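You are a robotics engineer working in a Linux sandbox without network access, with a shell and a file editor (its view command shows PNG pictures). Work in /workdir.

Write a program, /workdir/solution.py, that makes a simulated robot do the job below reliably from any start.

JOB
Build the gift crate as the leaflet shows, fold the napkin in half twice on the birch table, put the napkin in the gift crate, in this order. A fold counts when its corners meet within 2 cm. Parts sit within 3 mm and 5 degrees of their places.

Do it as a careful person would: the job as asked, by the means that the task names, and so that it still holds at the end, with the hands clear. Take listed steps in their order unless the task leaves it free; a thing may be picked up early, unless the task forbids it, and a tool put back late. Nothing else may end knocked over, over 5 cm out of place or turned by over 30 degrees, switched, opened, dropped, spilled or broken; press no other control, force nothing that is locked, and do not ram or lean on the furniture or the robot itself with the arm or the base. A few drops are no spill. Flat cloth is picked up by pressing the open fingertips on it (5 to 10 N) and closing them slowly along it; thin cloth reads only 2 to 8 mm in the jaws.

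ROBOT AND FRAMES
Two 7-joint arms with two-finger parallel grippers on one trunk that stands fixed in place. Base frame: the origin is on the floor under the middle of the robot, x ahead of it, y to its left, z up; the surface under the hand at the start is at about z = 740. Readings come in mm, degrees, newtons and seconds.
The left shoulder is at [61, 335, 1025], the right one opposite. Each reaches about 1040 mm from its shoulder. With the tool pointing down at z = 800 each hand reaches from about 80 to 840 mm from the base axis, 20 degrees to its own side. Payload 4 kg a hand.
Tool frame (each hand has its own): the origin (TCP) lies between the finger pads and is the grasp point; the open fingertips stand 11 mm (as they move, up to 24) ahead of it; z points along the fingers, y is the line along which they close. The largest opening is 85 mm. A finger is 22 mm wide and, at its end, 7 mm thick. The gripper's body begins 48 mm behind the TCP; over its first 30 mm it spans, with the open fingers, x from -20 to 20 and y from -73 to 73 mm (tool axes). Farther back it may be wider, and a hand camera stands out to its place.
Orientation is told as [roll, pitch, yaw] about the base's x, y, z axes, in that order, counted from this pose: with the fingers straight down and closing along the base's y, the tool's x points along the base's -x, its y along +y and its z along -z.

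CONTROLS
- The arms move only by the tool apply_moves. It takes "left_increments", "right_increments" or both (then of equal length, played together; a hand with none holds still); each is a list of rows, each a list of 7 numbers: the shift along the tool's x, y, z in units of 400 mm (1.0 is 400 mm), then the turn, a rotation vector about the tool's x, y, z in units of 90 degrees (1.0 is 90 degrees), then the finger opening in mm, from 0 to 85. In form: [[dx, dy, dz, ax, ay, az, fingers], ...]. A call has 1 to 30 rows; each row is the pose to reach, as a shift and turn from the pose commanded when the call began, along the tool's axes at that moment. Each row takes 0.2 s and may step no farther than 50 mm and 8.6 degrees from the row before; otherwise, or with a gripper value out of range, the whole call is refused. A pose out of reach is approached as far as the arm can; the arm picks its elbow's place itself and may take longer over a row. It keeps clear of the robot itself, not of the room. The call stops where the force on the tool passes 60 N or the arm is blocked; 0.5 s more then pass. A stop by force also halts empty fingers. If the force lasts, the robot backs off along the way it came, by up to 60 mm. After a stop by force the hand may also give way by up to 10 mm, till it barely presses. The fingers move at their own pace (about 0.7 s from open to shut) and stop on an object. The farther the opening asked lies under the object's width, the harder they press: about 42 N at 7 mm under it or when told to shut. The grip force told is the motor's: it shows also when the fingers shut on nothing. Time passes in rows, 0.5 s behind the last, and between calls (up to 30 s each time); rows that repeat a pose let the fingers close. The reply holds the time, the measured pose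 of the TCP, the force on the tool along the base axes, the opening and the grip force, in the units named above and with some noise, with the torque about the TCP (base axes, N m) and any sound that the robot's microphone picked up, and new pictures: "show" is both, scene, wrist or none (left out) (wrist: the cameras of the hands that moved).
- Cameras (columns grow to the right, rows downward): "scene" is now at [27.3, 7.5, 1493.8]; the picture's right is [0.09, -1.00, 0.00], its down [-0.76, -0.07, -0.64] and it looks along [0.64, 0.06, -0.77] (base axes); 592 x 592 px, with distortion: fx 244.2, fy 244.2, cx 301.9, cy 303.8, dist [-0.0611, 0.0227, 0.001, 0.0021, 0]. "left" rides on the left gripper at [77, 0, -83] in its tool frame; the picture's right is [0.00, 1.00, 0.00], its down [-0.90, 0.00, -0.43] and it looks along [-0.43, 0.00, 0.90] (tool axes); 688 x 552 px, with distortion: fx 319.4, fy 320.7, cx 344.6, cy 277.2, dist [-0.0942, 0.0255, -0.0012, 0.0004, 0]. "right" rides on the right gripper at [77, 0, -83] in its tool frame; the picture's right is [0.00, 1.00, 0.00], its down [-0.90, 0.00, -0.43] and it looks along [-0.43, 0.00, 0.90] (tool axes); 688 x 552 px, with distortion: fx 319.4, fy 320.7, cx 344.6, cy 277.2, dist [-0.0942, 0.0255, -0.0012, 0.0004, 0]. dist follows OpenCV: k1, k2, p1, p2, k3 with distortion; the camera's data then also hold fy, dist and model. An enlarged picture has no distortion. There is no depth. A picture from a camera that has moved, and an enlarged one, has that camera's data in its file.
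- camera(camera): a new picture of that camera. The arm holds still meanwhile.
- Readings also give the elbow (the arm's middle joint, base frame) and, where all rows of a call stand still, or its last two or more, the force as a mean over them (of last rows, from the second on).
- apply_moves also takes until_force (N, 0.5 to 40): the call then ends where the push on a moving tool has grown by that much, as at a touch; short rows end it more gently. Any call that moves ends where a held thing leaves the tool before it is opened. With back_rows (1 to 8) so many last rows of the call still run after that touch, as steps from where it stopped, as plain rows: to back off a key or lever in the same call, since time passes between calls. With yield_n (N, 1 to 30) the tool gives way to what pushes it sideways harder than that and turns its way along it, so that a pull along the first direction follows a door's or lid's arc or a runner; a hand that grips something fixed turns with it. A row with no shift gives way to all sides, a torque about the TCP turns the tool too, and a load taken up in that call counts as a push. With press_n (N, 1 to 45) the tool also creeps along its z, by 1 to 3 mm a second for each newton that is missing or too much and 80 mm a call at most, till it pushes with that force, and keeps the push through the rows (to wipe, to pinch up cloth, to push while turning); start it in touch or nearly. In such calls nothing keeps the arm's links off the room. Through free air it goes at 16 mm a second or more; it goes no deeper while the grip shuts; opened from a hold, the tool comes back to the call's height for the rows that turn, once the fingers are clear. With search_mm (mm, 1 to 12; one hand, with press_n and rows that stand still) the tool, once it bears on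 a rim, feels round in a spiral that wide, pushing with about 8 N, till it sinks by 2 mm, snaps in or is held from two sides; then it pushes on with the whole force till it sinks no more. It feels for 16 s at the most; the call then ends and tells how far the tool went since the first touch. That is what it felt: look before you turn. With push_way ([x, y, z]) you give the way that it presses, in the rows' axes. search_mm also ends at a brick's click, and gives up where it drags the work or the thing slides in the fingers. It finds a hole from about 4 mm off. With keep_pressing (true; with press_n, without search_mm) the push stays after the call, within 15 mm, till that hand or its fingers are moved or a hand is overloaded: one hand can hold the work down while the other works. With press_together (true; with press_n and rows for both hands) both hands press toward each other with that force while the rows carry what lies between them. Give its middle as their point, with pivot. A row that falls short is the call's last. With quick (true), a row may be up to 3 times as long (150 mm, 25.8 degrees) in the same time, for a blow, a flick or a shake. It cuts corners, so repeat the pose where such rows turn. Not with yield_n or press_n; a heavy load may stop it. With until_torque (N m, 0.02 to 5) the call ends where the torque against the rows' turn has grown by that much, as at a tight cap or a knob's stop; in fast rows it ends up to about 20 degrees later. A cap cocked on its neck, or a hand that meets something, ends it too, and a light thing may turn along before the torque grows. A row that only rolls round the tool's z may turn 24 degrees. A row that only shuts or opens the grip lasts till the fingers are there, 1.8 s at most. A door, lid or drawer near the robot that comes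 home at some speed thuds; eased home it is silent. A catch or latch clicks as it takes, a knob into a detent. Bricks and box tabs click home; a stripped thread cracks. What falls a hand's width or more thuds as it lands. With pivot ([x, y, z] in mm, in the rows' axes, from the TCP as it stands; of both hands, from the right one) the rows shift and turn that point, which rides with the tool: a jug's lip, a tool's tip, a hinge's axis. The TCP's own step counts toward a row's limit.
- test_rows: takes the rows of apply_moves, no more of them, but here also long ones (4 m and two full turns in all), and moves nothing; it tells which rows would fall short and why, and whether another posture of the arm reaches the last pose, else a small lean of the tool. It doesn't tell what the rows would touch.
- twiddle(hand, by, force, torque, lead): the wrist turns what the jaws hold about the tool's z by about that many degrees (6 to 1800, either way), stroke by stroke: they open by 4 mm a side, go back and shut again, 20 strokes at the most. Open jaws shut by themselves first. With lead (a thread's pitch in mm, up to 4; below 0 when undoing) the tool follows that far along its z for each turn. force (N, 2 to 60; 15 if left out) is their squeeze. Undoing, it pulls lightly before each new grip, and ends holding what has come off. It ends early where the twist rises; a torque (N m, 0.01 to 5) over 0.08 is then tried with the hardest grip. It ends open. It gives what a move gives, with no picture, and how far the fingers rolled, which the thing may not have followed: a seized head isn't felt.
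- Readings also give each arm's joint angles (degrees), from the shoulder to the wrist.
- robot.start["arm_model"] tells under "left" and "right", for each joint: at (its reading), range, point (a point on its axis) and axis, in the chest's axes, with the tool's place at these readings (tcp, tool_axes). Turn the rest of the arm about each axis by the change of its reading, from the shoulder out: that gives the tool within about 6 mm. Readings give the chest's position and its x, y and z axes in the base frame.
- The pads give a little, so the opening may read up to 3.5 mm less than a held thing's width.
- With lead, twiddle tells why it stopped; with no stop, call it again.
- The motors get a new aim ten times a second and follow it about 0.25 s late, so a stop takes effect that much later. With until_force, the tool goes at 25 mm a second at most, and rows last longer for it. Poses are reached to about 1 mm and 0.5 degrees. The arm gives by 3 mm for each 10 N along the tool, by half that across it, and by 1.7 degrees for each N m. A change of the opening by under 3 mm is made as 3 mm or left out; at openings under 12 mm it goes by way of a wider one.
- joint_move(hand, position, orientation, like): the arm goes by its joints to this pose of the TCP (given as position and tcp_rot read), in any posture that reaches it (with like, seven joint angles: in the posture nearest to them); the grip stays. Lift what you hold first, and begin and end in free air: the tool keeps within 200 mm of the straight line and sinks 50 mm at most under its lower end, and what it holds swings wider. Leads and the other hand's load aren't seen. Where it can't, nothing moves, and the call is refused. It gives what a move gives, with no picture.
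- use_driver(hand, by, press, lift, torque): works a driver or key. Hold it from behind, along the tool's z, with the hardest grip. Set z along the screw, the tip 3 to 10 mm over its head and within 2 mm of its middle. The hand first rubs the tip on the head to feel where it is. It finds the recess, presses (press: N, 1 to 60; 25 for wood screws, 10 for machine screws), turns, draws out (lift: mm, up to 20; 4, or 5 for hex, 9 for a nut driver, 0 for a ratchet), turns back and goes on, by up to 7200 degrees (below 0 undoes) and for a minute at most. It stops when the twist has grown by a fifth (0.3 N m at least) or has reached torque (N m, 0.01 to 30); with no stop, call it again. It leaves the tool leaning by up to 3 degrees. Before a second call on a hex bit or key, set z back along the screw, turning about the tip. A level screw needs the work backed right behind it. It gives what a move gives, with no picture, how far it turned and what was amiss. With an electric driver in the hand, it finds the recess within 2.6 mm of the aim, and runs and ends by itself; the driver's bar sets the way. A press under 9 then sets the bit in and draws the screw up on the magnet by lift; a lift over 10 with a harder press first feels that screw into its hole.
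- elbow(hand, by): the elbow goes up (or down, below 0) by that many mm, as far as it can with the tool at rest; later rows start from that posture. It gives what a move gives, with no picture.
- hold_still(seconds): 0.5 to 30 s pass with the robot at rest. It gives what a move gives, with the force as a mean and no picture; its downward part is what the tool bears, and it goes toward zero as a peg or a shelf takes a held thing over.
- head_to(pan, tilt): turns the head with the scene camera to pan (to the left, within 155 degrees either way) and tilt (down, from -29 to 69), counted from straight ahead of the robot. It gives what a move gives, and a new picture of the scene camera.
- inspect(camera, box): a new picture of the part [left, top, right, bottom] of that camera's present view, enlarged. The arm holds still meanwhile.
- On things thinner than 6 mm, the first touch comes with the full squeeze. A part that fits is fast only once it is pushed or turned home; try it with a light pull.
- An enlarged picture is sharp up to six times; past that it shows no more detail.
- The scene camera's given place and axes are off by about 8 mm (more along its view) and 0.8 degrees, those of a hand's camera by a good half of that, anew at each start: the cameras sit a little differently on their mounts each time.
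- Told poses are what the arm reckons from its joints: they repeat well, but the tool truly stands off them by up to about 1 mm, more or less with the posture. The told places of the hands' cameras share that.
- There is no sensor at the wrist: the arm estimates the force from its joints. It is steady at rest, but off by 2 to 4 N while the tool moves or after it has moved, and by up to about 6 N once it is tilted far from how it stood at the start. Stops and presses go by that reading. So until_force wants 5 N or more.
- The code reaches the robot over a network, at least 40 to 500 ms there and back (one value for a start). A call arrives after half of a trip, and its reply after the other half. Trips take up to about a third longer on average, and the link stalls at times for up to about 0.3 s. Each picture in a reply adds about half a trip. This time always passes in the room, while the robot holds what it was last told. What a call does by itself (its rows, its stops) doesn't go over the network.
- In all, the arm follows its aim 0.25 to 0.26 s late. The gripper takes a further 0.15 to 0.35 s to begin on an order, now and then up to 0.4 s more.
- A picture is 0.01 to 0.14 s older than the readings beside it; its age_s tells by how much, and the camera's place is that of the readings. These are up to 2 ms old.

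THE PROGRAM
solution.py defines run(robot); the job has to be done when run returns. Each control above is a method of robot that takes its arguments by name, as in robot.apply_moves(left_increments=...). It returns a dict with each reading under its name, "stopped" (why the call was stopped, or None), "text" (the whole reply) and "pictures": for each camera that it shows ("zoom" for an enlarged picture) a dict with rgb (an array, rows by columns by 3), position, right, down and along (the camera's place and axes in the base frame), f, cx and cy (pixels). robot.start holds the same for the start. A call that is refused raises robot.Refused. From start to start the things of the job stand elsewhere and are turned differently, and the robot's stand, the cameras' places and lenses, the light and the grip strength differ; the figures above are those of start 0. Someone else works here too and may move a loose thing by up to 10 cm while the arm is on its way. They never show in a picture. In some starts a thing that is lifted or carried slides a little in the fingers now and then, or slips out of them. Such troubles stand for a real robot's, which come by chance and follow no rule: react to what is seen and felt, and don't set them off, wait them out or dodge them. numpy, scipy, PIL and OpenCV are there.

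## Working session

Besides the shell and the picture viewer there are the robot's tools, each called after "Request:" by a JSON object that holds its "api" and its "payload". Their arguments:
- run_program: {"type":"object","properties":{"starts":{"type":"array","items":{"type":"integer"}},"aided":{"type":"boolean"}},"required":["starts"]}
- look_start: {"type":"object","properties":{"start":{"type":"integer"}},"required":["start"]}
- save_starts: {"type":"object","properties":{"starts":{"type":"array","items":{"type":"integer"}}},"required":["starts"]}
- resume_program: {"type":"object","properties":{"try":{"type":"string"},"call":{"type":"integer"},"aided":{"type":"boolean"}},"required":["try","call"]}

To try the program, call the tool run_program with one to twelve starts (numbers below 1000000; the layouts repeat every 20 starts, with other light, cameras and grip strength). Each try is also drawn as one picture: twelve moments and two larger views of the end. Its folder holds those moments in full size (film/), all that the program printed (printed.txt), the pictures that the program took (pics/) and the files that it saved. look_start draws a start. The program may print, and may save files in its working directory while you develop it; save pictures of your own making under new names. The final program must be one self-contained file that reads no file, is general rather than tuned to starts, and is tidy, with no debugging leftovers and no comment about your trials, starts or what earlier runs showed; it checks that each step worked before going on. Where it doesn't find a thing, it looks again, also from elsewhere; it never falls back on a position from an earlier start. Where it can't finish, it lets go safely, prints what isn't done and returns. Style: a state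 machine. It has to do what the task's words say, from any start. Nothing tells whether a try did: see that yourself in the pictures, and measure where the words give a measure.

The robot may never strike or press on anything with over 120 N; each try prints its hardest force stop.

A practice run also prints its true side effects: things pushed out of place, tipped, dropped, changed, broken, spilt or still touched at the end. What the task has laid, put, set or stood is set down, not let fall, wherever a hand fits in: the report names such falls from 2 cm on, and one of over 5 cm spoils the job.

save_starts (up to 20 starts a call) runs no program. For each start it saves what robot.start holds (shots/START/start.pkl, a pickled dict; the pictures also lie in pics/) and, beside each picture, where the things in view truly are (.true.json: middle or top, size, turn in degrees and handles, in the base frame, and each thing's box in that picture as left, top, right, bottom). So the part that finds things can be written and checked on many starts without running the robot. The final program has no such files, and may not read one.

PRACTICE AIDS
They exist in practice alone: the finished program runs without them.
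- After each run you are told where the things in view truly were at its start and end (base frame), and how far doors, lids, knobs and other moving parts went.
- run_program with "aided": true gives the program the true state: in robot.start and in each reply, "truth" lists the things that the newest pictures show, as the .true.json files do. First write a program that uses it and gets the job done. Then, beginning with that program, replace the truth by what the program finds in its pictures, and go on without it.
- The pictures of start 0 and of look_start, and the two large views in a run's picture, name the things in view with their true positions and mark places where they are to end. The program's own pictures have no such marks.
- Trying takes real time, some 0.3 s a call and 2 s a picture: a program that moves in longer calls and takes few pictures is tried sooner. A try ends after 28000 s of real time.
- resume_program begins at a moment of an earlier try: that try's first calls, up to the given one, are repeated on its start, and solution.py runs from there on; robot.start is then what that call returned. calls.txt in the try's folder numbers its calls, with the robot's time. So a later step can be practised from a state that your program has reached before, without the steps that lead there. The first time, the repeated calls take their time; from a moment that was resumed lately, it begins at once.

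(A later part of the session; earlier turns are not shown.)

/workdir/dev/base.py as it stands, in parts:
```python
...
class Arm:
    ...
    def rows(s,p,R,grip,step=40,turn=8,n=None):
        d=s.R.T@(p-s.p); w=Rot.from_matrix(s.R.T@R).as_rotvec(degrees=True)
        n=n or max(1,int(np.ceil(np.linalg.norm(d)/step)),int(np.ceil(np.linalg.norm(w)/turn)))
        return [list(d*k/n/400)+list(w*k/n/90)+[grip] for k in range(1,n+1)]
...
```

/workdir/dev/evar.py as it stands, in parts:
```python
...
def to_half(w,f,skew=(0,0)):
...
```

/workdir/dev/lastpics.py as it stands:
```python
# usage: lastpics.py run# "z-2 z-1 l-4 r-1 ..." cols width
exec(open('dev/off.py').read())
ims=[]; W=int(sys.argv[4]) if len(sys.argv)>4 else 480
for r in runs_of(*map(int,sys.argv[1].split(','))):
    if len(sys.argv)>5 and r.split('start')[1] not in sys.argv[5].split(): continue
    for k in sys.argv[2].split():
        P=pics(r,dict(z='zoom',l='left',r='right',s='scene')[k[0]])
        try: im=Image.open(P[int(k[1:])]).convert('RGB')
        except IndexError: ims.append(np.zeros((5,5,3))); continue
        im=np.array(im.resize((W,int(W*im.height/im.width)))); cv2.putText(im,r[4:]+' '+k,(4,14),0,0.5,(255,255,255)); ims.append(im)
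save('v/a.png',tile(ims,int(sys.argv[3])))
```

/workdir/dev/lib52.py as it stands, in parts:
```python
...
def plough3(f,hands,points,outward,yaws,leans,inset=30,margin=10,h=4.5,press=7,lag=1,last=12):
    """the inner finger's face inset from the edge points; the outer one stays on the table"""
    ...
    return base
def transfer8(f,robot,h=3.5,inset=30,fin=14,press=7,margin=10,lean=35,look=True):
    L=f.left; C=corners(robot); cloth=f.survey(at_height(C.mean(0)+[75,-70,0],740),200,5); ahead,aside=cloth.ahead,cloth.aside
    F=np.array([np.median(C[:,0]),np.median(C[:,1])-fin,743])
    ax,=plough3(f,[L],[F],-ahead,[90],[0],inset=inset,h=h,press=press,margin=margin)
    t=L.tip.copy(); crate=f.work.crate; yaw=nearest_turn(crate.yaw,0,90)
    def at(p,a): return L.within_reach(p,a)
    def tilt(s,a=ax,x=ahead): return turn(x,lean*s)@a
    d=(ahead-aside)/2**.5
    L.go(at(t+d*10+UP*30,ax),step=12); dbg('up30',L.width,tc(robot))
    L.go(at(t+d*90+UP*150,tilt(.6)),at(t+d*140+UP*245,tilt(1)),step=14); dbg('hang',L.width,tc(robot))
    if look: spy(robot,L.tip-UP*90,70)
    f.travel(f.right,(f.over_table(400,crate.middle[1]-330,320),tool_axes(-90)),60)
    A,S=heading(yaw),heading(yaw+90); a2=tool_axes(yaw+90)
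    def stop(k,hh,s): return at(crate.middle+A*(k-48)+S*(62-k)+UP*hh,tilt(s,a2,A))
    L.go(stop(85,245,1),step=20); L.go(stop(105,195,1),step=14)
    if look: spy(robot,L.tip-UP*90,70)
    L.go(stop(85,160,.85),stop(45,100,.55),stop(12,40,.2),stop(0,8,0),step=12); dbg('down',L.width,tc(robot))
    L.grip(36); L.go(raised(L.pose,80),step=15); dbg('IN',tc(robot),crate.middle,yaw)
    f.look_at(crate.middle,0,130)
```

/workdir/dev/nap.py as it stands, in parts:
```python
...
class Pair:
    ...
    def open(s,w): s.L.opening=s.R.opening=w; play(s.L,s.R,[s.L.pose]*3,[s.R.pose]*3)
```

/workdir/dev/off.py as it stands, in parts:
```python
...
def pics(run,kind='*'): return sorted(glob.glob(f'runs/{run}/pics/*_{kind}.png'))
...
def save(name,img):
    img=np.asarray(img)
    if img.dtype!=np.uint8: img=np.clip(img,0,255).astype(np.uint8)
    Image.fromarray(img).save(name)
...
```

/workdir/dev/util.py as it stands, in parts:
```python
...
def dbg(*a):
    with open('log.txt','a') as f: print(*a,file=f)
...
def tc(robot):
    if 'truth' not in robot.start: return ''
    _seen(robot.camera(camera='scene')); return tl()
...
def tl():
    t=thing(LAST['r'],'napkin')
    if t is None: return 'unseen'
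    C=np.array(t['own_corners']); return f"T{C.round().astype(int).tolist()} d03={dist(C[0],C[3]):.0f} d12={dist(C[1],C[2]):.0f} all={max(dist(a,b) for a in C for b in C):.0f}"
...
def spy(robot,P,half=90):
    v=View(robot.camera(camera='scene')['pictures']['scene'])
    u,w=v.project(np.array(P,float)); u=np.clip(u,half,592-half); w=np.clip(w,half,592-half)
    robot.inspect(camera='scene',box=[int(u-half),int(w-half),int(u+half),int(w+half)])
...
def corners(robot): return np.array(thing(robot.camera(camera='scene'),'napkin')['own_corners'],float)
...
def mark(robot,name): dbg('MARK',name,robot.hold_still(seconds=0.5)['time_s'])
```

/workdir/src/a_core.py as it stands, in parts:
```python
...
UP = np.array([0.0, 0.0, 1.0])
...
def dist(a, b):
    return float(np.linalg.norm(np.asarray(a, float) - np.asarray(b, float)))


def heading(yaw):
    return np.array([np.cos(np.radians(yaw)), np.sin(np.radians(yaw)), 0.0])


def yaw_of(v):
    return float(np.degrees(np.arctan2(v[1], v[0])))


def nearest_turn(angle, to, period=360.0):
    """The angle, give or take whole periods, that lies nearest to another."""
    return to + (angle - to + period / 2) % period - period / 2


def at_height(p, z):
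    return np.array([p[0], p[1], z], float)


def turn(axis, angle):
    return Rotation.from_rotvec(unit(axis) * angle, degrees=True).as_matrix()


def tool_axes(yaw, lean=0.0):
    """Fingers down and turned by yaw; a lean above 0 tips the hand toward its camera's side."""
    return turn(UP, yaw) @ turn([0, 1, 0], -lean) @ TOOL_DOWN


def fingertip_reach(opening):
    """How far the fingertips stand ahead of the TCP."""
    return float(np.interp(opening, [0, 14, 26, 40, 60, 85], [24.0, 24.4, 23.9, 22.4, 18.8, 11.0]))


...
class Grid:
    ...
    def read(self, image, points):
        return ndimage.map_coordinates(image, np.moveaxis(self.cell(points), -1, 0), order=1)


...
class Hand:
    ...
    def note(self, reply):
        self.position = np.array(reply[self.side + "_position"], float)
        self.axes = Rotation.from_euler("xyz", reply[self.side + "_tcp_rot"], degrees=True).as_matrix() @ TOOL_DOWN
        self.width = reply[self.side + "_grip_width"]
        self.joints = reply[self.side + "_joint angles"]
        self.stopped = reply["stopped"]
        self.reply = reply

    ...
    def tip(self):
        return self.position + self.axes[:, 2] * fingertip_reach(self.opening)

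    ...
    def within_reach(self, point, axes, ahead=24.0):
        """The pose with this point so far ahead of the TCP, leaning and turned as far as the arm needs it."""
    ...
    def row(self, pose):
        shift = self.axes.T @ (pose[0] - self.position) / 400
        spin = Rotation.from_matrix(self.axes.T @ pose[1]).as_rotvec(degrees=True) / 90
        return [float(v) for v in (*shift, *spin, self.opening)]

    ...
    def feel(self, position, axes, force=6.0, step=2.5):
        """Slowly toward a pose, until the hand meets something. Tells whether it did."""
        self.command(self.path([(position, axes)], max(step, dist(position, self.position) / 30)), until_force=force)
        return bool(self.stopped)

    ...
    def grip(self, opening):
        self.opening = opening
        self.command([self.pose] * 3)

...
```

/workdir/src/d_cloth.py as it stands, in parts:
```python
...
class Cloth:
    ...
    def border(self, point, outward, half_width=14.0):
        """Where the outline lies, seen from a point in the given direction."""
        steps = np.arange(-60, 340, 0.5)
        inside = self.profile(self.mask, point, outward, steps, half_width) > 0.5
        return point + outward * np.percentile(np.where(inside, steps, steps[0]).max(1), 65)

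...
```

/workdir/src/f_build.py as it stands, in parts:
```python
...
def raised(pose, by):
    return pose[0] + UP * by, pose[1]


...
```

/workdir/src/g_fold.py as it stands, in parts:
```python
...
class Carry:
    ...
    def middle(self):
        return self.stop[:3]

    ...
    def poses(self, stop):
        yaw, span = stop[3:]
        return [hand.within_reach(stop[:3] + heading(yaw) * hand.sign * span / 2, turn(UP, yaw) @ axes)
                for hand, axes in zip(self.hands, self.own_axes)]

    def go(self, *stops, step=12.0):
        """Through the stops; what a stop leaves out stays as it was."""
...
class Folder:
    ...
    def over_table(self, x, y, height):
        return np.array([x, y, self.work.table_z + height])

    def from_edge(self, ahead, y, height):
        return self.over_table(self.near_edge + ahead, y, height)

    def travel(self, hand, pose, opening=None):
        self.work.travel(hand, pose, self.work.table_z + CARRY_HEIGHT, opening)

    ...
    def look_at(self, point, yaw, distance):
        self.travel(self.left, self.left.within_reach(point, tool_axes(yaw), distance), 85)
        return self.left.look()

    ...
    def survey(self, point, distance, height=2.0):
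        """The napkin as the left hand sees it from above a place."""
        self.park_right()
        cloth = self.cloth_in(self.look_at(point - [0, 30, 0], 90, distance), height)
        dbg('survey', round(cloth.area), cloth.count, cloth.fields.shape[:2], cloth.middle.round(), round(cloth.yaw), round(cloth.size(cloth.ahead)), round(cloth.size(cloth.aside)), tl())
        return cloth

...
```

Request:
{"api": "resume_program", "payload": {"try": "096_start167", "call": 127, "aided": true}}

```text
start 167: the program ran to its end; ended at 335 s after 35 calls; force stops 0; side effects: none; picture: runs/101_start167/film.png
truly, at the start (base frame, mm): gift crate middle [413.0, -169.0, 770.0], turned -100.0 degrees; purple slat middle [248.0, -468.0, 752.0], turned -90.0 degrees; purple slat middle [284.0, -470.0, 752.0], turned -90.0 degrees; orange slat middle [461.0, -468.0, 752.0], turned -90.0 degrees; orange slat middle [497.0, -470.0, 752.0], turned -90.0 degrees; purple slat middle [324.0, -441.0, 752.0], turned 91.0 degrees; purple slat middle [355.0, -468.0, 752.0], turned -90.0 degrees; orange slat middle [698.0, -494.0, 744.0], turned 104.0 degrees; orange slat middle [541.0, -529.0, 752.0], turned 93.0 degrees; purple slat middle [390.0, -470.0, 752.0], turned -90.0 degrees; purple slat middle [426.0, -472.0, 752.0], turned -90.0 degrees; napkin middle [675.0, 279.0, 759.0], its own corners [[599.0, 372.0, 745.0], [594.0, 191.0, 756.0], [748.0, 182.0, 745.0], [759.0, 363.0, 745.0]], 30% lying open; birch table top [498.0, -50.0, 740.0], turned -90.0 degrees; gift crate top [413.0, -169.0, 751.0], turned -100.0 degrees; crate leaflet middle [667.0, -96.0, 873.0], turned -91.0 degrees; slat board middle [408.0, -470.0, 744.0], turned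 -90.0 degrees
truly, at the end (base frame, mm): gift crate middle [413.0, -169.0, 770.0], turned -100.0 degrees; purple slat middle [248.0, -468.0, 752.0], turned -90.0 degrees; purple slat middle [284.0, -470.0, 752.0], turned -90.0 degrees; orange slat middle [461.0, -468.0, 752.0], turned -90.0 degrees; orange slat middle [497.0, -470.0, 752.0], turned -90.0 degrees; purple slat middle [324.0, -441.0, 752.0], turned 91.0 degrees; purple slat middle [355.0, -468.0, 752.0], turned -90.0 degrees; orange slat middle [698.0, -494.0, 744.0], turned 104.0 degrees; orange slat middle [541.0, -529.0, 752.0], turned 93.0 degrees; purple slat middle [390.0, -470.0, 752.0], turned -90.0 degrees; purple slat middle [426.0, -472.0, 752.0], turned -90.0 degrees; napkin middle [405.0, -159.0, 756.0], its own corners [[359.0, -79.0, 752.0], [353.0, -69.0, 757.0], [355.0, -81.0, 780.0], [348.0, -86.0, 752.0]], 26% lying open; birch table top [498.0, -50.0, 740.0], turned -90.0 degrees; gift crate top [413.0, -169.0, 751.0], turned -100.0 degrees; crate leaflet middle [667.0, -96.0, 873.0], turned -91.0 degrees; slat board middle [408.0, -470.0, 744.0], turned -90.0 degrees
```

```bash
cd /workdir; bash dev/lg; rm -f v/a.png; python3 dev/lastpics.py 101 "z-2 z-1 l-1" 3 480
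```

```text
runs/101_start167
plough [5.3] [([364.8,376.9,741.9])] T[[363,391,745],[356,400,746],[365,393,776],[361,379,740]] all=39 None
up30 5.3 T[[371,383,773],[364,393,776],[378,386,804],[365,379,760]] all=46
hang 5.3 T[[460,286,997],[452,292,1004],[466,270,1024],[453,289,984]] all=46
down 5.3 T[[377,-87,761],[371,-77,764],[384,-85,793],[367,-88,752]] all=44
IN T[[359,-79,752],[353,-69,757],[355,-81,780],[348,-86,752]] all=29 [ 413. -169.  751.] -10.0
```

View /workdir/v/a.png

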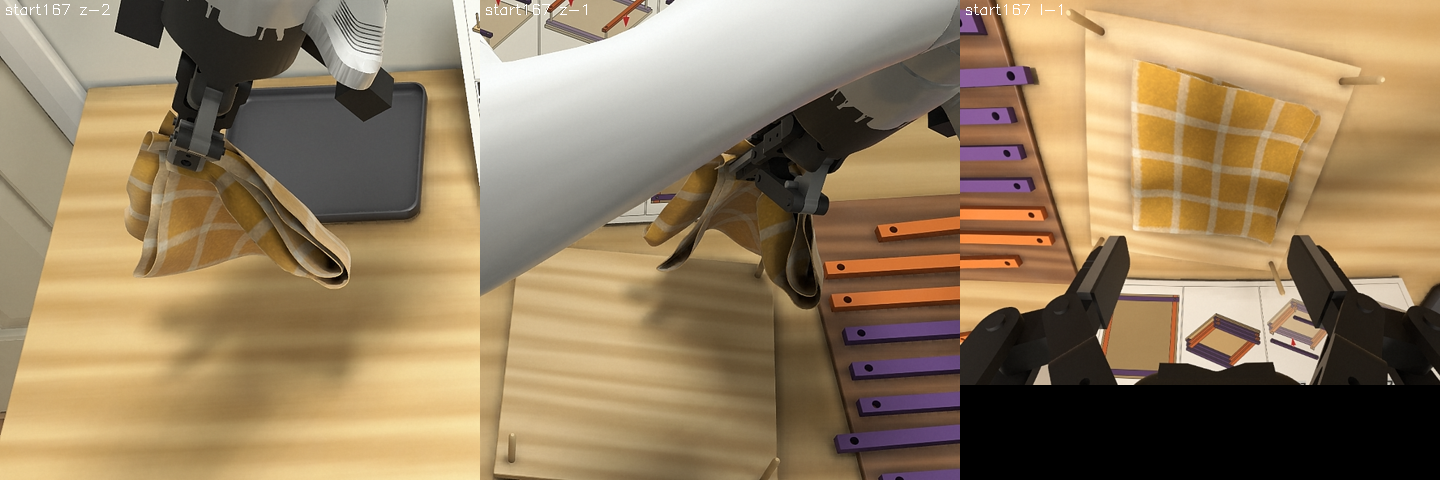

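```bash
cd /workdir; cat >> dev/lib52.py <<'E'
def iron(f,hand,edge,outward,yaw,z,opening=36,squeeze=15,press=6,cover=5,lean=0):
    """outer finger covers the edge by so much"""
    mid=at_height(edge-outward*(cover+opening/2),z); ax=tool_axes(nearest_turn(yaw_of(outward)+90,yaw,180),lean)
    pose=(mid-ax[:,2]*fingertip_reach(opening),ax)
    if dist(hand.tip[:2],mid[:2])>70 or dist(hand.axes,ax)>0.5: f.travel(hand,raised(pose,45),opening)
    else: hand.go(raised(pose,45),opening=opening)
    hand.go(raised(pose,12),step=12); hand.feel(*raised(pose,-8),5)
    down=list(np.linspace(opening,opening-squeeze,int(squeeze/3.2)+1)[1:])
    widths=down+down[-1:]*3+down[::-1][1:]+[opening]*4; rows=[]
    for k,w in enumerate(widths):
        hand.opening=w; v=([opening]+widths)[k]
        rows.append(hand.row((hand.position-outward*(opening-v)/2,hand.axes)))
    hand.note(f.work.robot.apply_moves(**{hand.side+'_increments':rows},press_n=press))
    hand.go(raised(pose,45),step=15); dbg('iron',squeeze,cover,tc(f.work.robot))
E
cat > dev/e55.py <<'E'
@resumed
def run(w,f,robot):
    L=f.left; dbg(tc(robot))
    for sq in (7,13,20):
        C=corners(robot)
        iron(f,L,C[2]+[14,3,0],np.array([0,1.,0]),180,742,squeeze=sq)
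    f.look_at(at_height(C[2],745),90,90)
E
bash dev/rs e55 096_start167 ""
```

```text
(no output)
```

Request:
{"api": "resume_program", "payload": {"try": "096_start167", "call": 127, "aided": true}}

```text
start 167: the program ran to its end; ended at 326 s after 27 calls; force stops 0; side effects: none; picture: runs/102_start167/film.png
truly, at the start (base frame, mm): gift crate middle [413.0, -169.0, 770.0], turned -100.0 degrees; purple slat middle [248.0, -468.0, 752.0], turned -90.0 degrees; purple slat middle [284.0, -470.0, 752.0], turned -90.0 degrees; orange slat middle [461.0, -468.0, 752.0], turned -90.0 degrees; orange slat middle [497.0, -470.0, 752.0], turned -90.0 degrees; purple slat middle [324.0, -441.0, 752.0], turned 91.0 degrees; purple slat middle [355.0, -468.0, 752.0], turned -90.0 degrees; orange slat middle [698.0, -494.0, 744.0], turned 104.0 degrees; orange slat middle [541.0, -529.0, 752.0], turned 93.0 degrees; purple slat middle [390.0, -470.0, 752.0], turned -90.0 degrees; purple slat middle [426.0, -472.0, 752.0], turned -90.0 degrees; napkin middle [675.0, 279.0, 759.0], its own corners [[599.0, 372.0, 745.0], [594.0, 191.0, 756.0], [748.0, 182.0, 745.0], [759.0, 363.0, 745.0]], 30% lying open; birch table top [498.0, -50.0, 740.0], turned -90.0 degrees; gift crate top [413.0, -169.0, 751.0], turned -100.0 degrees; crate leaflet middle [667.0, -96.0, 873.0], turned -91.0 degrees; slat board middle [408.0, -470.0, 744.0], turned -90.0 degrees
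truly, at the end (base frame, mm): gift crate middle [413.0, -169.0, 770.0], turned -100.0 degrees; purple slat middle [248.0, -468.0, 752.0], turned -90.0 degrees; purple slat middle [284.0, -470.0, 752.0], turned -90.0 degrees; orange slat middle [461.0, -468.0, 752.0], turned -90.0 degrees; orange slat middle [497.0, -470.0, 752.0], turned -90.0 degrees; purple slat middle [324.0, -441.0, 752.0], turned 91.0 degrees; purple slat middle [355.0, -468.0, 752.0], turned -90.0 degrees; orange slat middle [698.0, -494.0, 744.0], turned 104.0 degrees; orange slat middle [541.0, -529.0, 752.0], turned 93.0 degrees; purple slat middle [390.0, -470.0, 752.0], turned -90.0 degrees; purple slat middle [426.0, -472.0, 752.0], turned -90.0 degrees; napkin middle [395.0, 330.0, 744.0], its own corners [[319.0, 400.0, 741.0], [317.0, 408.0, 754.0], [329.0, 392.0, 753.0], [319.0, 390.0, 741.0]], 27% lying open; birch table top [498.0, -50.0, 740.0], turned -90.0 degrees; gift crate top [413.0, -169.0, 751.0], turned -100.0 degrees; crate leaflet middle [667.0, -96.0, 873.0], turned -91.0 degrees; slat board middle [408.0, -470.0, 744.0], turned -90.0 degrees
```

```bash
cd /workdir; bash dev/lg
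```

```text
runs/102_start167
T[[328,396,741],[328,395,756],[335,387,756],[326,388,741]] all=19
iron 7 5 T[[322,396,741],[323,395,756],[334,383,753],[321,387,741]] all=21
iron 13 5 T[[320,398,741],[320,399,756],[332,388,753],[320,388,741]] all=20
iron 20 5 T[[319,400,741],[317,408,754],[329,392,753],[319,390,741]] all=22
```

```bash
cd /workdir; rm -f v/a.png; python3 - <<'E'
exec(open('dev/off.py').read())
a=np.array(Image.open(pics('102_start167','left')[-1]).convert('RGB')); b=np.array(Image.open(pics('101_start167','left')[-1]).convert('RGB'))
b=cv2.resize(b[200:400,330:580],(688,552),interpolation=cv2.INTER_CUBIC)
save('v/a.png',np.hstack([a,b]))
E
```

```text
(no output)
```

View /workdir/v/a.png

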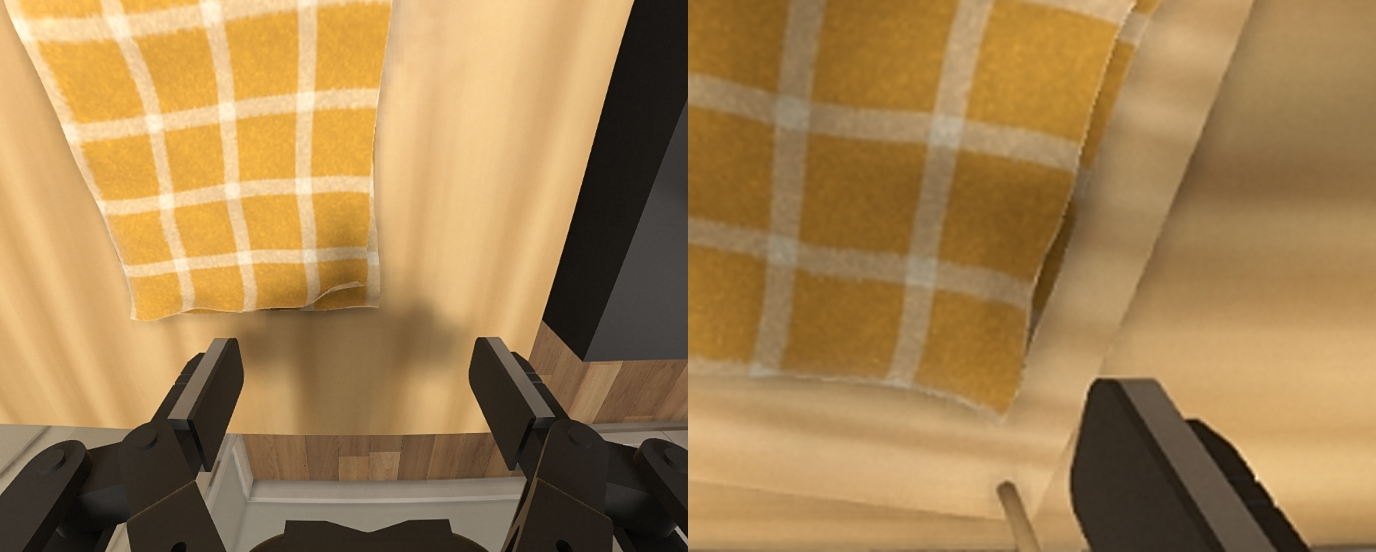

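```bash
cd /workdir; python3 - <<'E'
s=open('dev/lib52.py').read()
s=s.replace("def transfer8(f,robot,h=3.5,inset=30,fin=14,press=7,margin=10,lean=35,look=True):","def transfer8(f,robot,h=3,inset=43,fin=14,press=7,margin=10,lean=35,look=False,dress='pw'):")
s=s.replace("""    f.look_at(crate.middle,0,130)
def iron""","""    def spot(k,s,hh): return at(crate.middle+A*(k-48)+S*(62-s)+UP*hh,a2)
    for d in dress:
        if d=='p':
            L.go(spot(-12,0,50),opening=0); L.go(spot(-12,0,14),step=12); L.feel(*spot(-12,0,-6),7); L.go(spot(-12,0,50),step=15); dbg('pat',tc(robot))
        if d=='w':
            L.go(spot(30,0,50),opening=0); L.go(spot(30,0,14),step=12); L.feel(*spot(30,0,-6),5); z=L.tip[2]-crate.middle[2]+3; L.go(spot(30,0,z),spot(-22,0,z),spot(-22,0,50),step=8); dbg('wipe',z,tc(robot))
    f.look_at(crate.middle-A*40+S*50,90,70)
def iron""")
open('dev/lib52.py','w').write(s)
E
bash dev/rs e54 096_start167 "V=dict()"
```

```text
(no output)
```

Request:
{"api": "resume_program", "payload": {"try": "096_start167", "call": 127, "aided": true}}

```text
start 167: the program ran to its end; ended at 349 s after 41 calls; force stops 0; side effects: none; picture: runs/103_start167/film.png
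truly, at the start (base frame, mm): gift crate middle [413.0, -169.0, 770.0], turned -100.0 degrees; purple slat middle [248.0, -468.0, 752.0], turned -90.0 degrees; purple slat middle [284.0, -470.0, 752.0], turned -90.0 degrees; orange slat middle [461.0, -468.0, 752.0], turned -90.0 degrees; orange slat middle [497.0, -470.0, 752.0], turned -90.0 degrees; purple slat middle [324.0, -441.0, 752.0], turned 91.0 degrees; purple slat middle [355.0, -468.0, 752.0], turned -90.0 degrees; orange slat middle [698.0, -494.0, 744.0], turned 104.0 degrees; orange slat middle [541.0, -529.0, 752.0], turned 93.0 degrees; purple slat middle [390.0, -470.0, 752.0], turned -90.0 degrees; purple slat middle [426.0, -472.0, 752.0], turned -90.0 degrees; napkin middle [675.0, 279.0, 759.0], its own corners [[599.0, 372.0, 745.0], [594.0, 191.0, 756.0], [748.0, 182.0, 745.0], [759.0, 363.0, 745.0]], 30% lying open; birch table top [498.0, -50.0, 740.0], turned -90.0 degrees; gift crate top [413.0, -169.0, 751.0], turned -100.0 degrees; crate leaflet middle [667.0, -96.0, 873.0], turned -91.0 degrees; slat board middle [408.0, -470.0, 744.0], turned -90.0 degrees
truly, at the end (base frame, mm): gift crate middle [413.0, -169.0, 770.0], turned -100.0 degrees; purple slat middle [248.0, -468.0, 752.0], turned -90.0 degrees; purple slat middle [284.0, -470.0, 752.0], turned -90.0 degrees; orange slat middle [461.0, -468.0, 752.0], turned -90.0 degrees; orange slat middle [497.0, -470.0, 752.0], turned -90.0 degrees; purple slat middle [324.0, -441.0, 752.0], turned 91.0 degrees; purple slat middle [355.0, -468.0, 752.0], turned -90.0 degrees; orange slat middle [698.0, -494.0, 744.0], turned 104.0 degrees; orange slat middle [541.0, -529.0, 752.0], turned 93.0 degrees; purple slat middle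 [390.0, -470.0, 752.0], turned -90.0 degrees; purple slat middle [426.0, -472.0, 752.0], turned -90.0 degrees; napkin middle [402.0, -155.0, 757.0], its own corners [[348.0, -73.0, 752.0], [332.0, -63.0, 757.0], [331.0, -93.0, 768.0], [346.0, -85.0, 752.0]], 27% lying open; birch table top [498.0, -50.0, 740.0], turned -90.0 degrees; gift crate top [413.0, -169.0, 751.0], turned -100.0 degrees; crate leaflet middle [667.0, -96.0, 873.0], turned -91.0 degrees; slat board middle [408.0, -470.0, 744.0], turned -90.0 degrees
```

```bash
cd /workdir; bash dev/lg; bash dev/rs e54 096_start167 "V=dict(inset=60,dress='wp')"
```

```text
runs/103_start167
plough [4.6] [([365.1,376.3,742.2])] T[[364,394,742],[359,404,748],[363,362,760],[365,384,740]] all=44 None
up30 4.6 T[[372,387,770],[367,396,776],[374,355,786],[372,376,767]] all=43
hang 4.6 T[[460,290,997],[456,294,1008],[462,254,993],[461,283,989]] all=43
down 4.6 T[[378,-82,759],[376,-72,766],[375,-114,776],[378,-93,756]] all=43
IN T[[365,-77,752],[359,-67,753],[363,-98,781],[361,-87,752]] all=42 [ 413. -169.  751.] -10.0
pat T[[361,-74,752],[352,-63,756],[358,-96,767],[357,-86,752]] all=35
wipe 5.600182770071456 T[[348,-73,752],[332,-63,757],[331,-93,768],[346,-85,752]] all=32
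```

Request:
{"api": "resume_program", "payload": {"try": "096_start167", "call": 127, "aided": true}}

```text
start 167: the program ran to its end; ended at 348 s after 41 calls; force stops 0; side effects: none; picture: runs/104_start167/film.png
truly, at the start (base frame, mm): gift crate middle [413.0, -169.0, 770.0], turned -100.0 degrees; purple slat middle [248.0, -468.0, 752.0], turned -90.0 degrees; purple slat middle [284.0, -470.0, 752.0], turned -90.0 degrees; orange slat middle [461.0, -468.0, 752.0], turned -90.0 degrees; orange slat middle [497.0, -470.0, 752.0], turned -90.0 degrees; purple slat middle [324.0, -441.0, 752.0], turned 91.0 degrees; purple slat middle [355.0, -468.0, 752.0], turned -90.0 degrees; orange slat middle [698.0, -494.0, 744.0], turned 104.0 degrees; orange slat middle [541.0, -529.0, 752.0], turned 93.0 degrees; purple slat middle [390.0, -470.0, 752.0], turned -90.0 degrees; purple slat middle [426.0, -472.0, 752.0], turned -90.0 degrees; napkin middle [675.0, 279.0, 759.0], its own corners [[599.0, 372.0, 745.0], [594.0, 191.0, 756.0], [748.0, 182.0, 745.0], [759.0, 363.0, 745.0]], 30% lying open; birch table top [498.0, -50.0, 740.0], turned -90.0 degrees; gift crate top [413.0, -169.0, 751.0], turned -100.0 degrees; crate leaflet middle [667.0, -96.0, 873.0], turned -91.0 degrees; slat board middle [408.0, -470.0, 744.0], turned -90.0 degrees
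truly, at the end (base frame, mm): gift crate middle [413.0, -169.0, 770.0], turned -100.0 degrees; purple slat middle [248.0, -468.0, 752.0], turned -90.0 degrees; purple slat middle [284.0, -470.0, 752.0], turned -90.0 degrees; orange slat middle [461.0, -468.0, 752.0], turned -90.0 degrees; orange slat middle [497.0, -470.0, 752.0], turned -90.0 degrees; purple slat middle [324.0, -441.0, 752.0], turned 91.0 degrees; purple slat middle [355.0, -468.0, 752.0], turned -90.0 degrees; orange slat middle [698.0, -494.0, 744.0], turned 104.0 degrees; orange slat middle [541.0, -529.0, 752.0], turned 93.0 degrees; purple slat middle [390.0, -470.0, 752.0], turned -90.0 degrees; purple slat middle [426.0, -472.0, 752.0], turned -90.0 degrees; napkin middle [384.0, -149.0, 760.0], its own corners [[335.0, -82.0, 752.0], [330.0, -72.0, 752.0], [321.0, -102.0, 755.0], [342.0, -93.0, 752.0]], 23% lying open; birch table top [498.0, -50.0, 740.0], turned -90.0 degrees; gift crate top [413.0, -169.0, 751.0], turned -100.0 degrees; crate leaflet middle [667.0, -96.0, 873.0], turned -91.0 degrees; slat board middle [408.0, -470.0, 744.0], turned -90.0 degrees
```

```bash
cd /workdir; bash dev/lg; rm -f v/a.png; python3 dev/lastpics.py 103,104 "l-1" 2 600
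```

```text
runs/104_start167
plough [7.6] [([382.3,375.8,741.8])] T[[379,394,744],[370,402,748],[377,376,755],[380,385,740]] all=28 None
up30 6.8 T[[388,388,771],[377,393,777],[387,370,783],[388,378,765]] all=26
hang 6.8 T[[476,289,1000],[466,290,1007],[476,268,999],[477,285,990]] all=25
down 6.5 T[[378,-81,761],[368,-75,767],[374,-99,772],[377,-91,754]] all=25
IN T[[372,-77,753],[364,-68,752],[350,-92,764],[371,-88,751]] all=30 [ 413. -169.  751.] -10.0
wipe 6.2001827700714784 T[[335,-82,752],[330,-72,752],[322,-102,755],[341,-93,752]] all=31
pat T[[335,-82,752],[330,-72,752],[321,-102,755],[342,-93,752]] all=31
```

```bash
cd /workdir; cat >> dev/lib52.py <<'E'
def transfer9(f,robot,h=3,inset=43,q=65,press=7,margin=10,flip=0,look=True,end=50):
    L=f.left; C=corners(robot); cloth=f.survey(at_height(C.mean(0)+[75,-70,0],740),200,5); ahead,aside=cloth.ahead,cloth.aside; mark(robot,'quarter')
    Q=cloth.border(cloth.middle+ahead*45,aside); G=cloth.border(Q-aside*q,ahead,10); off=(G-cloth.middle)@aside
    ax,=plough3(f,[L],[G],ahead,[90],[0],inset=inset,h=h,press=press,margin=margin)
    t=L.tip.copy(); crate=f.work.crate; yaw=nearest_turn(crate.yaw,0,90)
    def at(p,a): return L.within_reach(p,a)
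    L.go(at(t-ahead*8+UP*30,ax),step=12); dbg('up30',L.width,tc(robot))
    L.go(at(t-ahead*70+UP*115,ax),at(t-ahead*100+UP*175,ax),step=14); dbg('hang',L.width,tc(robot))
    if look: spy(robot,L.tip-UP*70,60)
    f.travel(f.right,(f.over_table(400,crate.middle[1]-330,320),tool_axes(-90)),60)
    A,S=heading(yaw),heading(yaw+90); a2=tool_axes(yaw+180*flip)
    def stop(k,hh): return at(crate.middle+S*-k+A*off*(1-2*flip)+UP*hh,a2)
    L.go(stop(-160,175),step=20); L.go(stop(-150,130),stop(-96,80),stop(0,55),stop(end-12,36),stop(end,8),step=12); dbg('down',L.width,tc(robot))
    L.grip(36); L.go(raised(L.pose,80),step=15); dbg('IN',tc(robot),crate.middle,yaw)
    f.look_at(crate.middle,0,130)
E
cat > dev/e56.py <<'E'
@resumed
def run(w,f,robot):
    transfer9(f,robot,**V)
E
bash dev/rs e56 096_start167 "V=dict()"
```

```text
(no output)
```

Request:
{"api": "resume_program", "payload": {"try": "096_start167", "call": 127, "aided": true}}

```text
start 167: the program ran to its end; ended at 327 s after 28 calls; force stops 0; side effects: none; picture: runs/105_start167/film.png
truly, at the start (base frame, mm): gift crate middle [413.0, -169.0, 770.0], turned -100.0 degrees; purple slat middle [248.0, -468.0, 752.0], turned -90.0 degrees; purple slat middle [284.0, -470.0, 752.0], turned -90.0 degrees; orange slat middle [461.0, -468.0, 752.0], turned -90.0 degrees; orange slat middle [497.0, -470.0, 752.0], turned -90.0 degrees; purple slat middle [324.0, -441.0, 752.0], turned 91.0 degrees; purple slat middle [355.0, -468.0, 752.0], turned -90.0 degrees; orange slat middle [698.0, -494.0, 744.0], turned 104.0 degrees; orange slat middle [541.0, -529.0, 752.0], turned 93.0 degrees; purple slat middle [390.0, -470.0, 752.0], turned -90.0 degrees; purple slat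 middle [426.0, -472.0, 752.0], turned -90.0 degrees; napkin middle [675.0, 279.0, 759.0], its own corners [[599.0, 372.0, 745.0], [594.0, 191.0, 756.0], [748.0, 182.0, 745.0], [759.0, 363.0, 745.0]], 30% lying open; birch table top [498.0, -50.0, 740.0], turned -90.0 degrees; gift crate top [413.0, -169.0, 751.0], turned -100.0 degrees; crate leaflet middle [667.0, -96.0, 873.0], turned -91.0 degrees; slat board middle [408.0, -470.0, 744.0], turned -90.0 degrees
truly, at the end (base frame, mm): gift crate middle [413.0, -169.0, 770.0], turned -100.0 degrees; purple slat middle [248.0, -468.0, 752.0], turned -90.0 degrees; purple slat middle [284.0, -470.0, 752.0], turned -90.0 degrees; orange slat middle [461.0, -468.0, 752.0], turned -90.0 degrees; orange slat middle [497.0, -470.0, 752.0], turned -90.0 degrees; purple slat middle [324.0, -441.0, 752.0], turned 91.0 degrees; purple slat middle [355.0, -468.0, 752.0], turned -90.0 degrees; orange slat middle [698.0, -494.0, 744.0], turned 104.0 degrees; orange slat middle [541.0, -529.0, 752.0], turned 93.0 degrees; purple slat middle [390.0, -470.0, 752.0], turned -90.0 degrees; purple slat middle [426.0, -472.0, 752.0], turned -90.0 degrees; napkin middle [413.0, -185.0, 756.0], its own corners [[507.0, -131.0, 752.0], [502.0, -127.0, 767.0], [495.0, -137.0, 767.0], [494.0, -126.0, 752.0]], 26% lying open; birch table top [498.0, -50.0, 740.0], turned -90.0 degrees; gift crate top [413.0, -169.0, 751.0], turned -100.0 degrees; crate leaflet middle [667.0, -96.0, 873.0], turned -91.0 degrees; slat board middle [408.0, -470.0, 744.0], turned -90.0 degrees
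```

```bash
cd /workdir; bash dev/lg; bash dev/rs e56 096_start167 "V=dict(flip=1)"
```

```text
runs/105_start167
MARK quarter 284.7
plough [3.0] [([441.4,339. ,741.6])] T[[324,395,741],[325,393,757],[338,384,756],[322,386,741]] all=23 None
up30 3.0 T[[324,394,741],[326,394,756],[339,385,755],[322,386,741]] all=22
hang 3.0 T[[342,407,801],[317,399,802],[313,395,821],[362,389,788]] all=59
down 3.0 T[[507,-131,752],[502,-127,767],[494,-139,768],[494,-126,752]] all=22
IN T[[507,-131,752],[502,-127,767],[495,-137,767],[494,-126,752]] all=20 [ 413. -169.  751.] -10.0
```

Request:
{"api": "resume_program", "payload": {"try": "096_start167", "call": 127, "aided": true}}

```text
start 167: the program ran to its end; ended at 334 s after 33 calls; force stops 0; side effects: none; picture: runs/106_start167/film.png
truly, at the start (base frame, mm): gift crate middle [413.0, -169.0, 770.0], turned -100.0 degrees; purple slat middle [248.0, -468.0, 752.0], turned -90.0 degrees; purple slat middle [284.0, -470.0, 752.0], turned -90.0 degrees; orange slat middle [461.0, -468.0, 752.0], turned -90.0 degrees; orange slat middle [497.0, -470.0, 752.0], turned -90.0 degrees; purple slat middle [324.0, -441.0, 752.0], turned 91.0 degrees; purple slat middle [355.0, -468.0, 752.0], turned -90.0 degrees; orange slat middle [698.0, -494.0, 744.0], turned 104.0 degrees; orange slat middle [541.0, -529.0, 752.0], turned 93.0 degrees; purple slat middle [390.0, -470.0, 752.0], turned -90.0 degrees; purple slat middle [426.0, -472.0, 752.0], turned -90.0 degrees; napkin middle [675.0, 279.0, 759.0], its own corners [[599.0, 372.0, 745.0], [594.0, 191.0, 756.0], [748.0, 182.0, 745.0], [759.0, 363.0, 745.0]], 30% lying open; birch table top [498.0, -50.0, 740.0], turned -90.0 degrees; gift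 crate top [413.0, -169.0, 751.0], turned -100.0 degrees; crate leaflet middle [667.0, -96.0, 873.0], turned -91.0 degrees; slat board middle [408.0, -470.0, 744.0], turned -90.0 degrees
truly, at the end (base frame, mm): gift crate middle [413.0, -169.0, 770.0], turned -100.0 degrees; purple slat middle [248.0, -468.0, 752.0], turned -90.0 degrees; purple slat middle [284.0, -470.0, 752.0], turned -90.0 degrees; orange slat middle [461.0, -468.0, 752.0], turned -90.0 degrees; orange slat middle [497.0, -470.0, 752.0], turned -90.0 degrees; purple slat middle [324.0, -441.0, 752.0], turned 91.0 degrees; purple slat middle [355.0, -468.0, 752.0], turned -90.0 degrees; orange slat middle [698.0, -494.0, 744.0], turned 104.0 degrees; orange slat middle [541.0, -529.0, 752.0], turned 93.0 degrees; purple slat middle [390.0, -470.0, 752.0], turned -90.0 degrees; purple slat middle [426.0, -472.0, 752.0], turned -90.0 degrees; napkin middle [411.0, -182.0, 756.0], its own corners [[342.0, -92.0, 763.0], [335.0, -107.0, 752.0], [346.0, -130.0, 751.0], [366.0, -88.0, 755.0]], 28% lying open; birch table top [498.0, -50.0, 740.0], turned -90.0 degrees; gift crate top [413.0, -169.0, 751.0], turned -100.0 degrees; crate leaflet middle [667.0, -96.0, 873.0], turned -91.0 degrees; slat board middle [408.0, -470.0, 744.0], turned -90.0 degrees
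```

```bash
cd /workdir; bash dev/lg; rm -f v/a.png; python3 dev/lastpics.py 105,106 "z-1 l-1" 4 400
```

```text
runs/106_start167
MARK quarter 284.6
plough [9.9] [([442.1,339.2,741.8])] T[[328,396,741],[328,395,756],[337,386,756],[325,387,741]] all=20 None
up30 9.9 T[[323,396,741],[323,394,756],[332,384,755],[320,387,741]] all=21
hang 9.9 T[[361,405,800],[334,399,801],[335,389,813],[382,372,787]] all=57
down 4.2 T[[342,-93,765],[336,-107,752],[347,-130,751],[365,-88,757]] all=46
IN T[[342,-92,763],[335,-107,752],[346,-130,751],[366,-88,755]] all=47 [ 413. -169.  751.] -10.0
```

View /workdir/v/a.png

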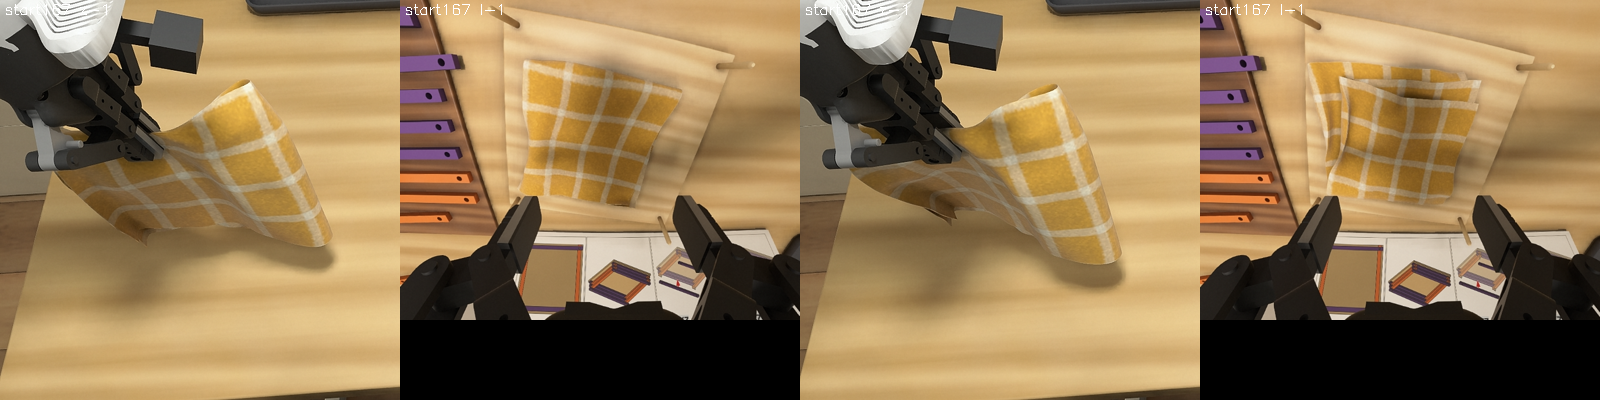

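```bash
cd /workdir; cat >> dev/lib52.py <<'E'
def fold2s(f,robot,inset=30,near=45,height=20,over=4,h=2.0,tau=0,margin=10,press=7):
    L=f.left
    cloth=f.survey(f.from_edge(190,f.fold_lane,0),260,3); ahead,aside=cloth.ahead,cloth.aside; mark(robot,'half')
    C=corners(robot); dbg('HALF',tl(),(C[0]-C[3])[:2],(C[1]-C[2])[:2])
    R=(C[1]+C[2])/2; Lf=(C[0]+C[3])/2
    G=cloth.border(at_height(R+ahead*near+aside*20,743),-aside,8); T=at_height(Lf+ahead*near,743)
    ax,=plough3(f,[L],[G],-aside,[180],[0],inset=inset,h=h,press=press,margin=margin)
    a=L.tip.copy(); b=T-aside*(inset-4-over); g=(160-inset)/130; poses=[]
    for s,hh,t in ((0.04,30,0),(0.25,90,0),(0.5,130,0.3),(0.6,122,0.6),(0.8,75,1),(0.93,35,1),(1,0,1)):
        poses.append(L.within_reach(at_height(a+(b-a)*s,740+max(hh*g,height)),turn(ahead,tau*t)@ax))
    L.go(*poses[:3],step=12); dbg('peak',L.width,tc(robot)); spy(robot,L.tip-UP*60,55)
    L.go(*poses[3:],step=12); dbg('over',L.width,tc(robot))
    L.grip(36); t=L.tip.copy()
    L.go(*[L.within_reach(t+aside*d+UP*u,L.axes) for d,u in ((inset-10,3),(inset+5,20),(inset+5,80))],step=10)
    dbg('QUARTER',tc(robot))
E
cat > dev/e57.py <<'E'
@scratch
def run(w,f,robot):
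    k=[0,1,2,3,6,7,9,10,11,12,14,16].index(w.layout)
    V=dict(near=[20,45,70][k%3],inset=[30,42][k//3%2]); T=dict(inset=[43,56][k//6],look=False)
    dbg('VAR',w.layout,V,T)
    to_half(w,f); fold2s(f,robot,**V); transfer9(f,robot,**T)
E
bash dev/var e57 ""; cat dev/sh
```

```text
# usage: sh run# [regex of lines]; compact log
cd /workdir; for d in runs/$(printf %03d $1)_*; do echo "## $d"; grep -E "^(${2:-.})" $d/log.txt | sed 's/array//g; s/  */ /g; s/\.0\b//g; s/, /,/g; s/\. *\([], ]\)/\1/g; s/[()]//g; s/,74[0-4]\]/]/g; s/\],\[/|/g; s/\[\[/[/g; s/\]\]/]/g' | cut -c1-${3:-170}; tail -2 $d/printed.txt; done
```

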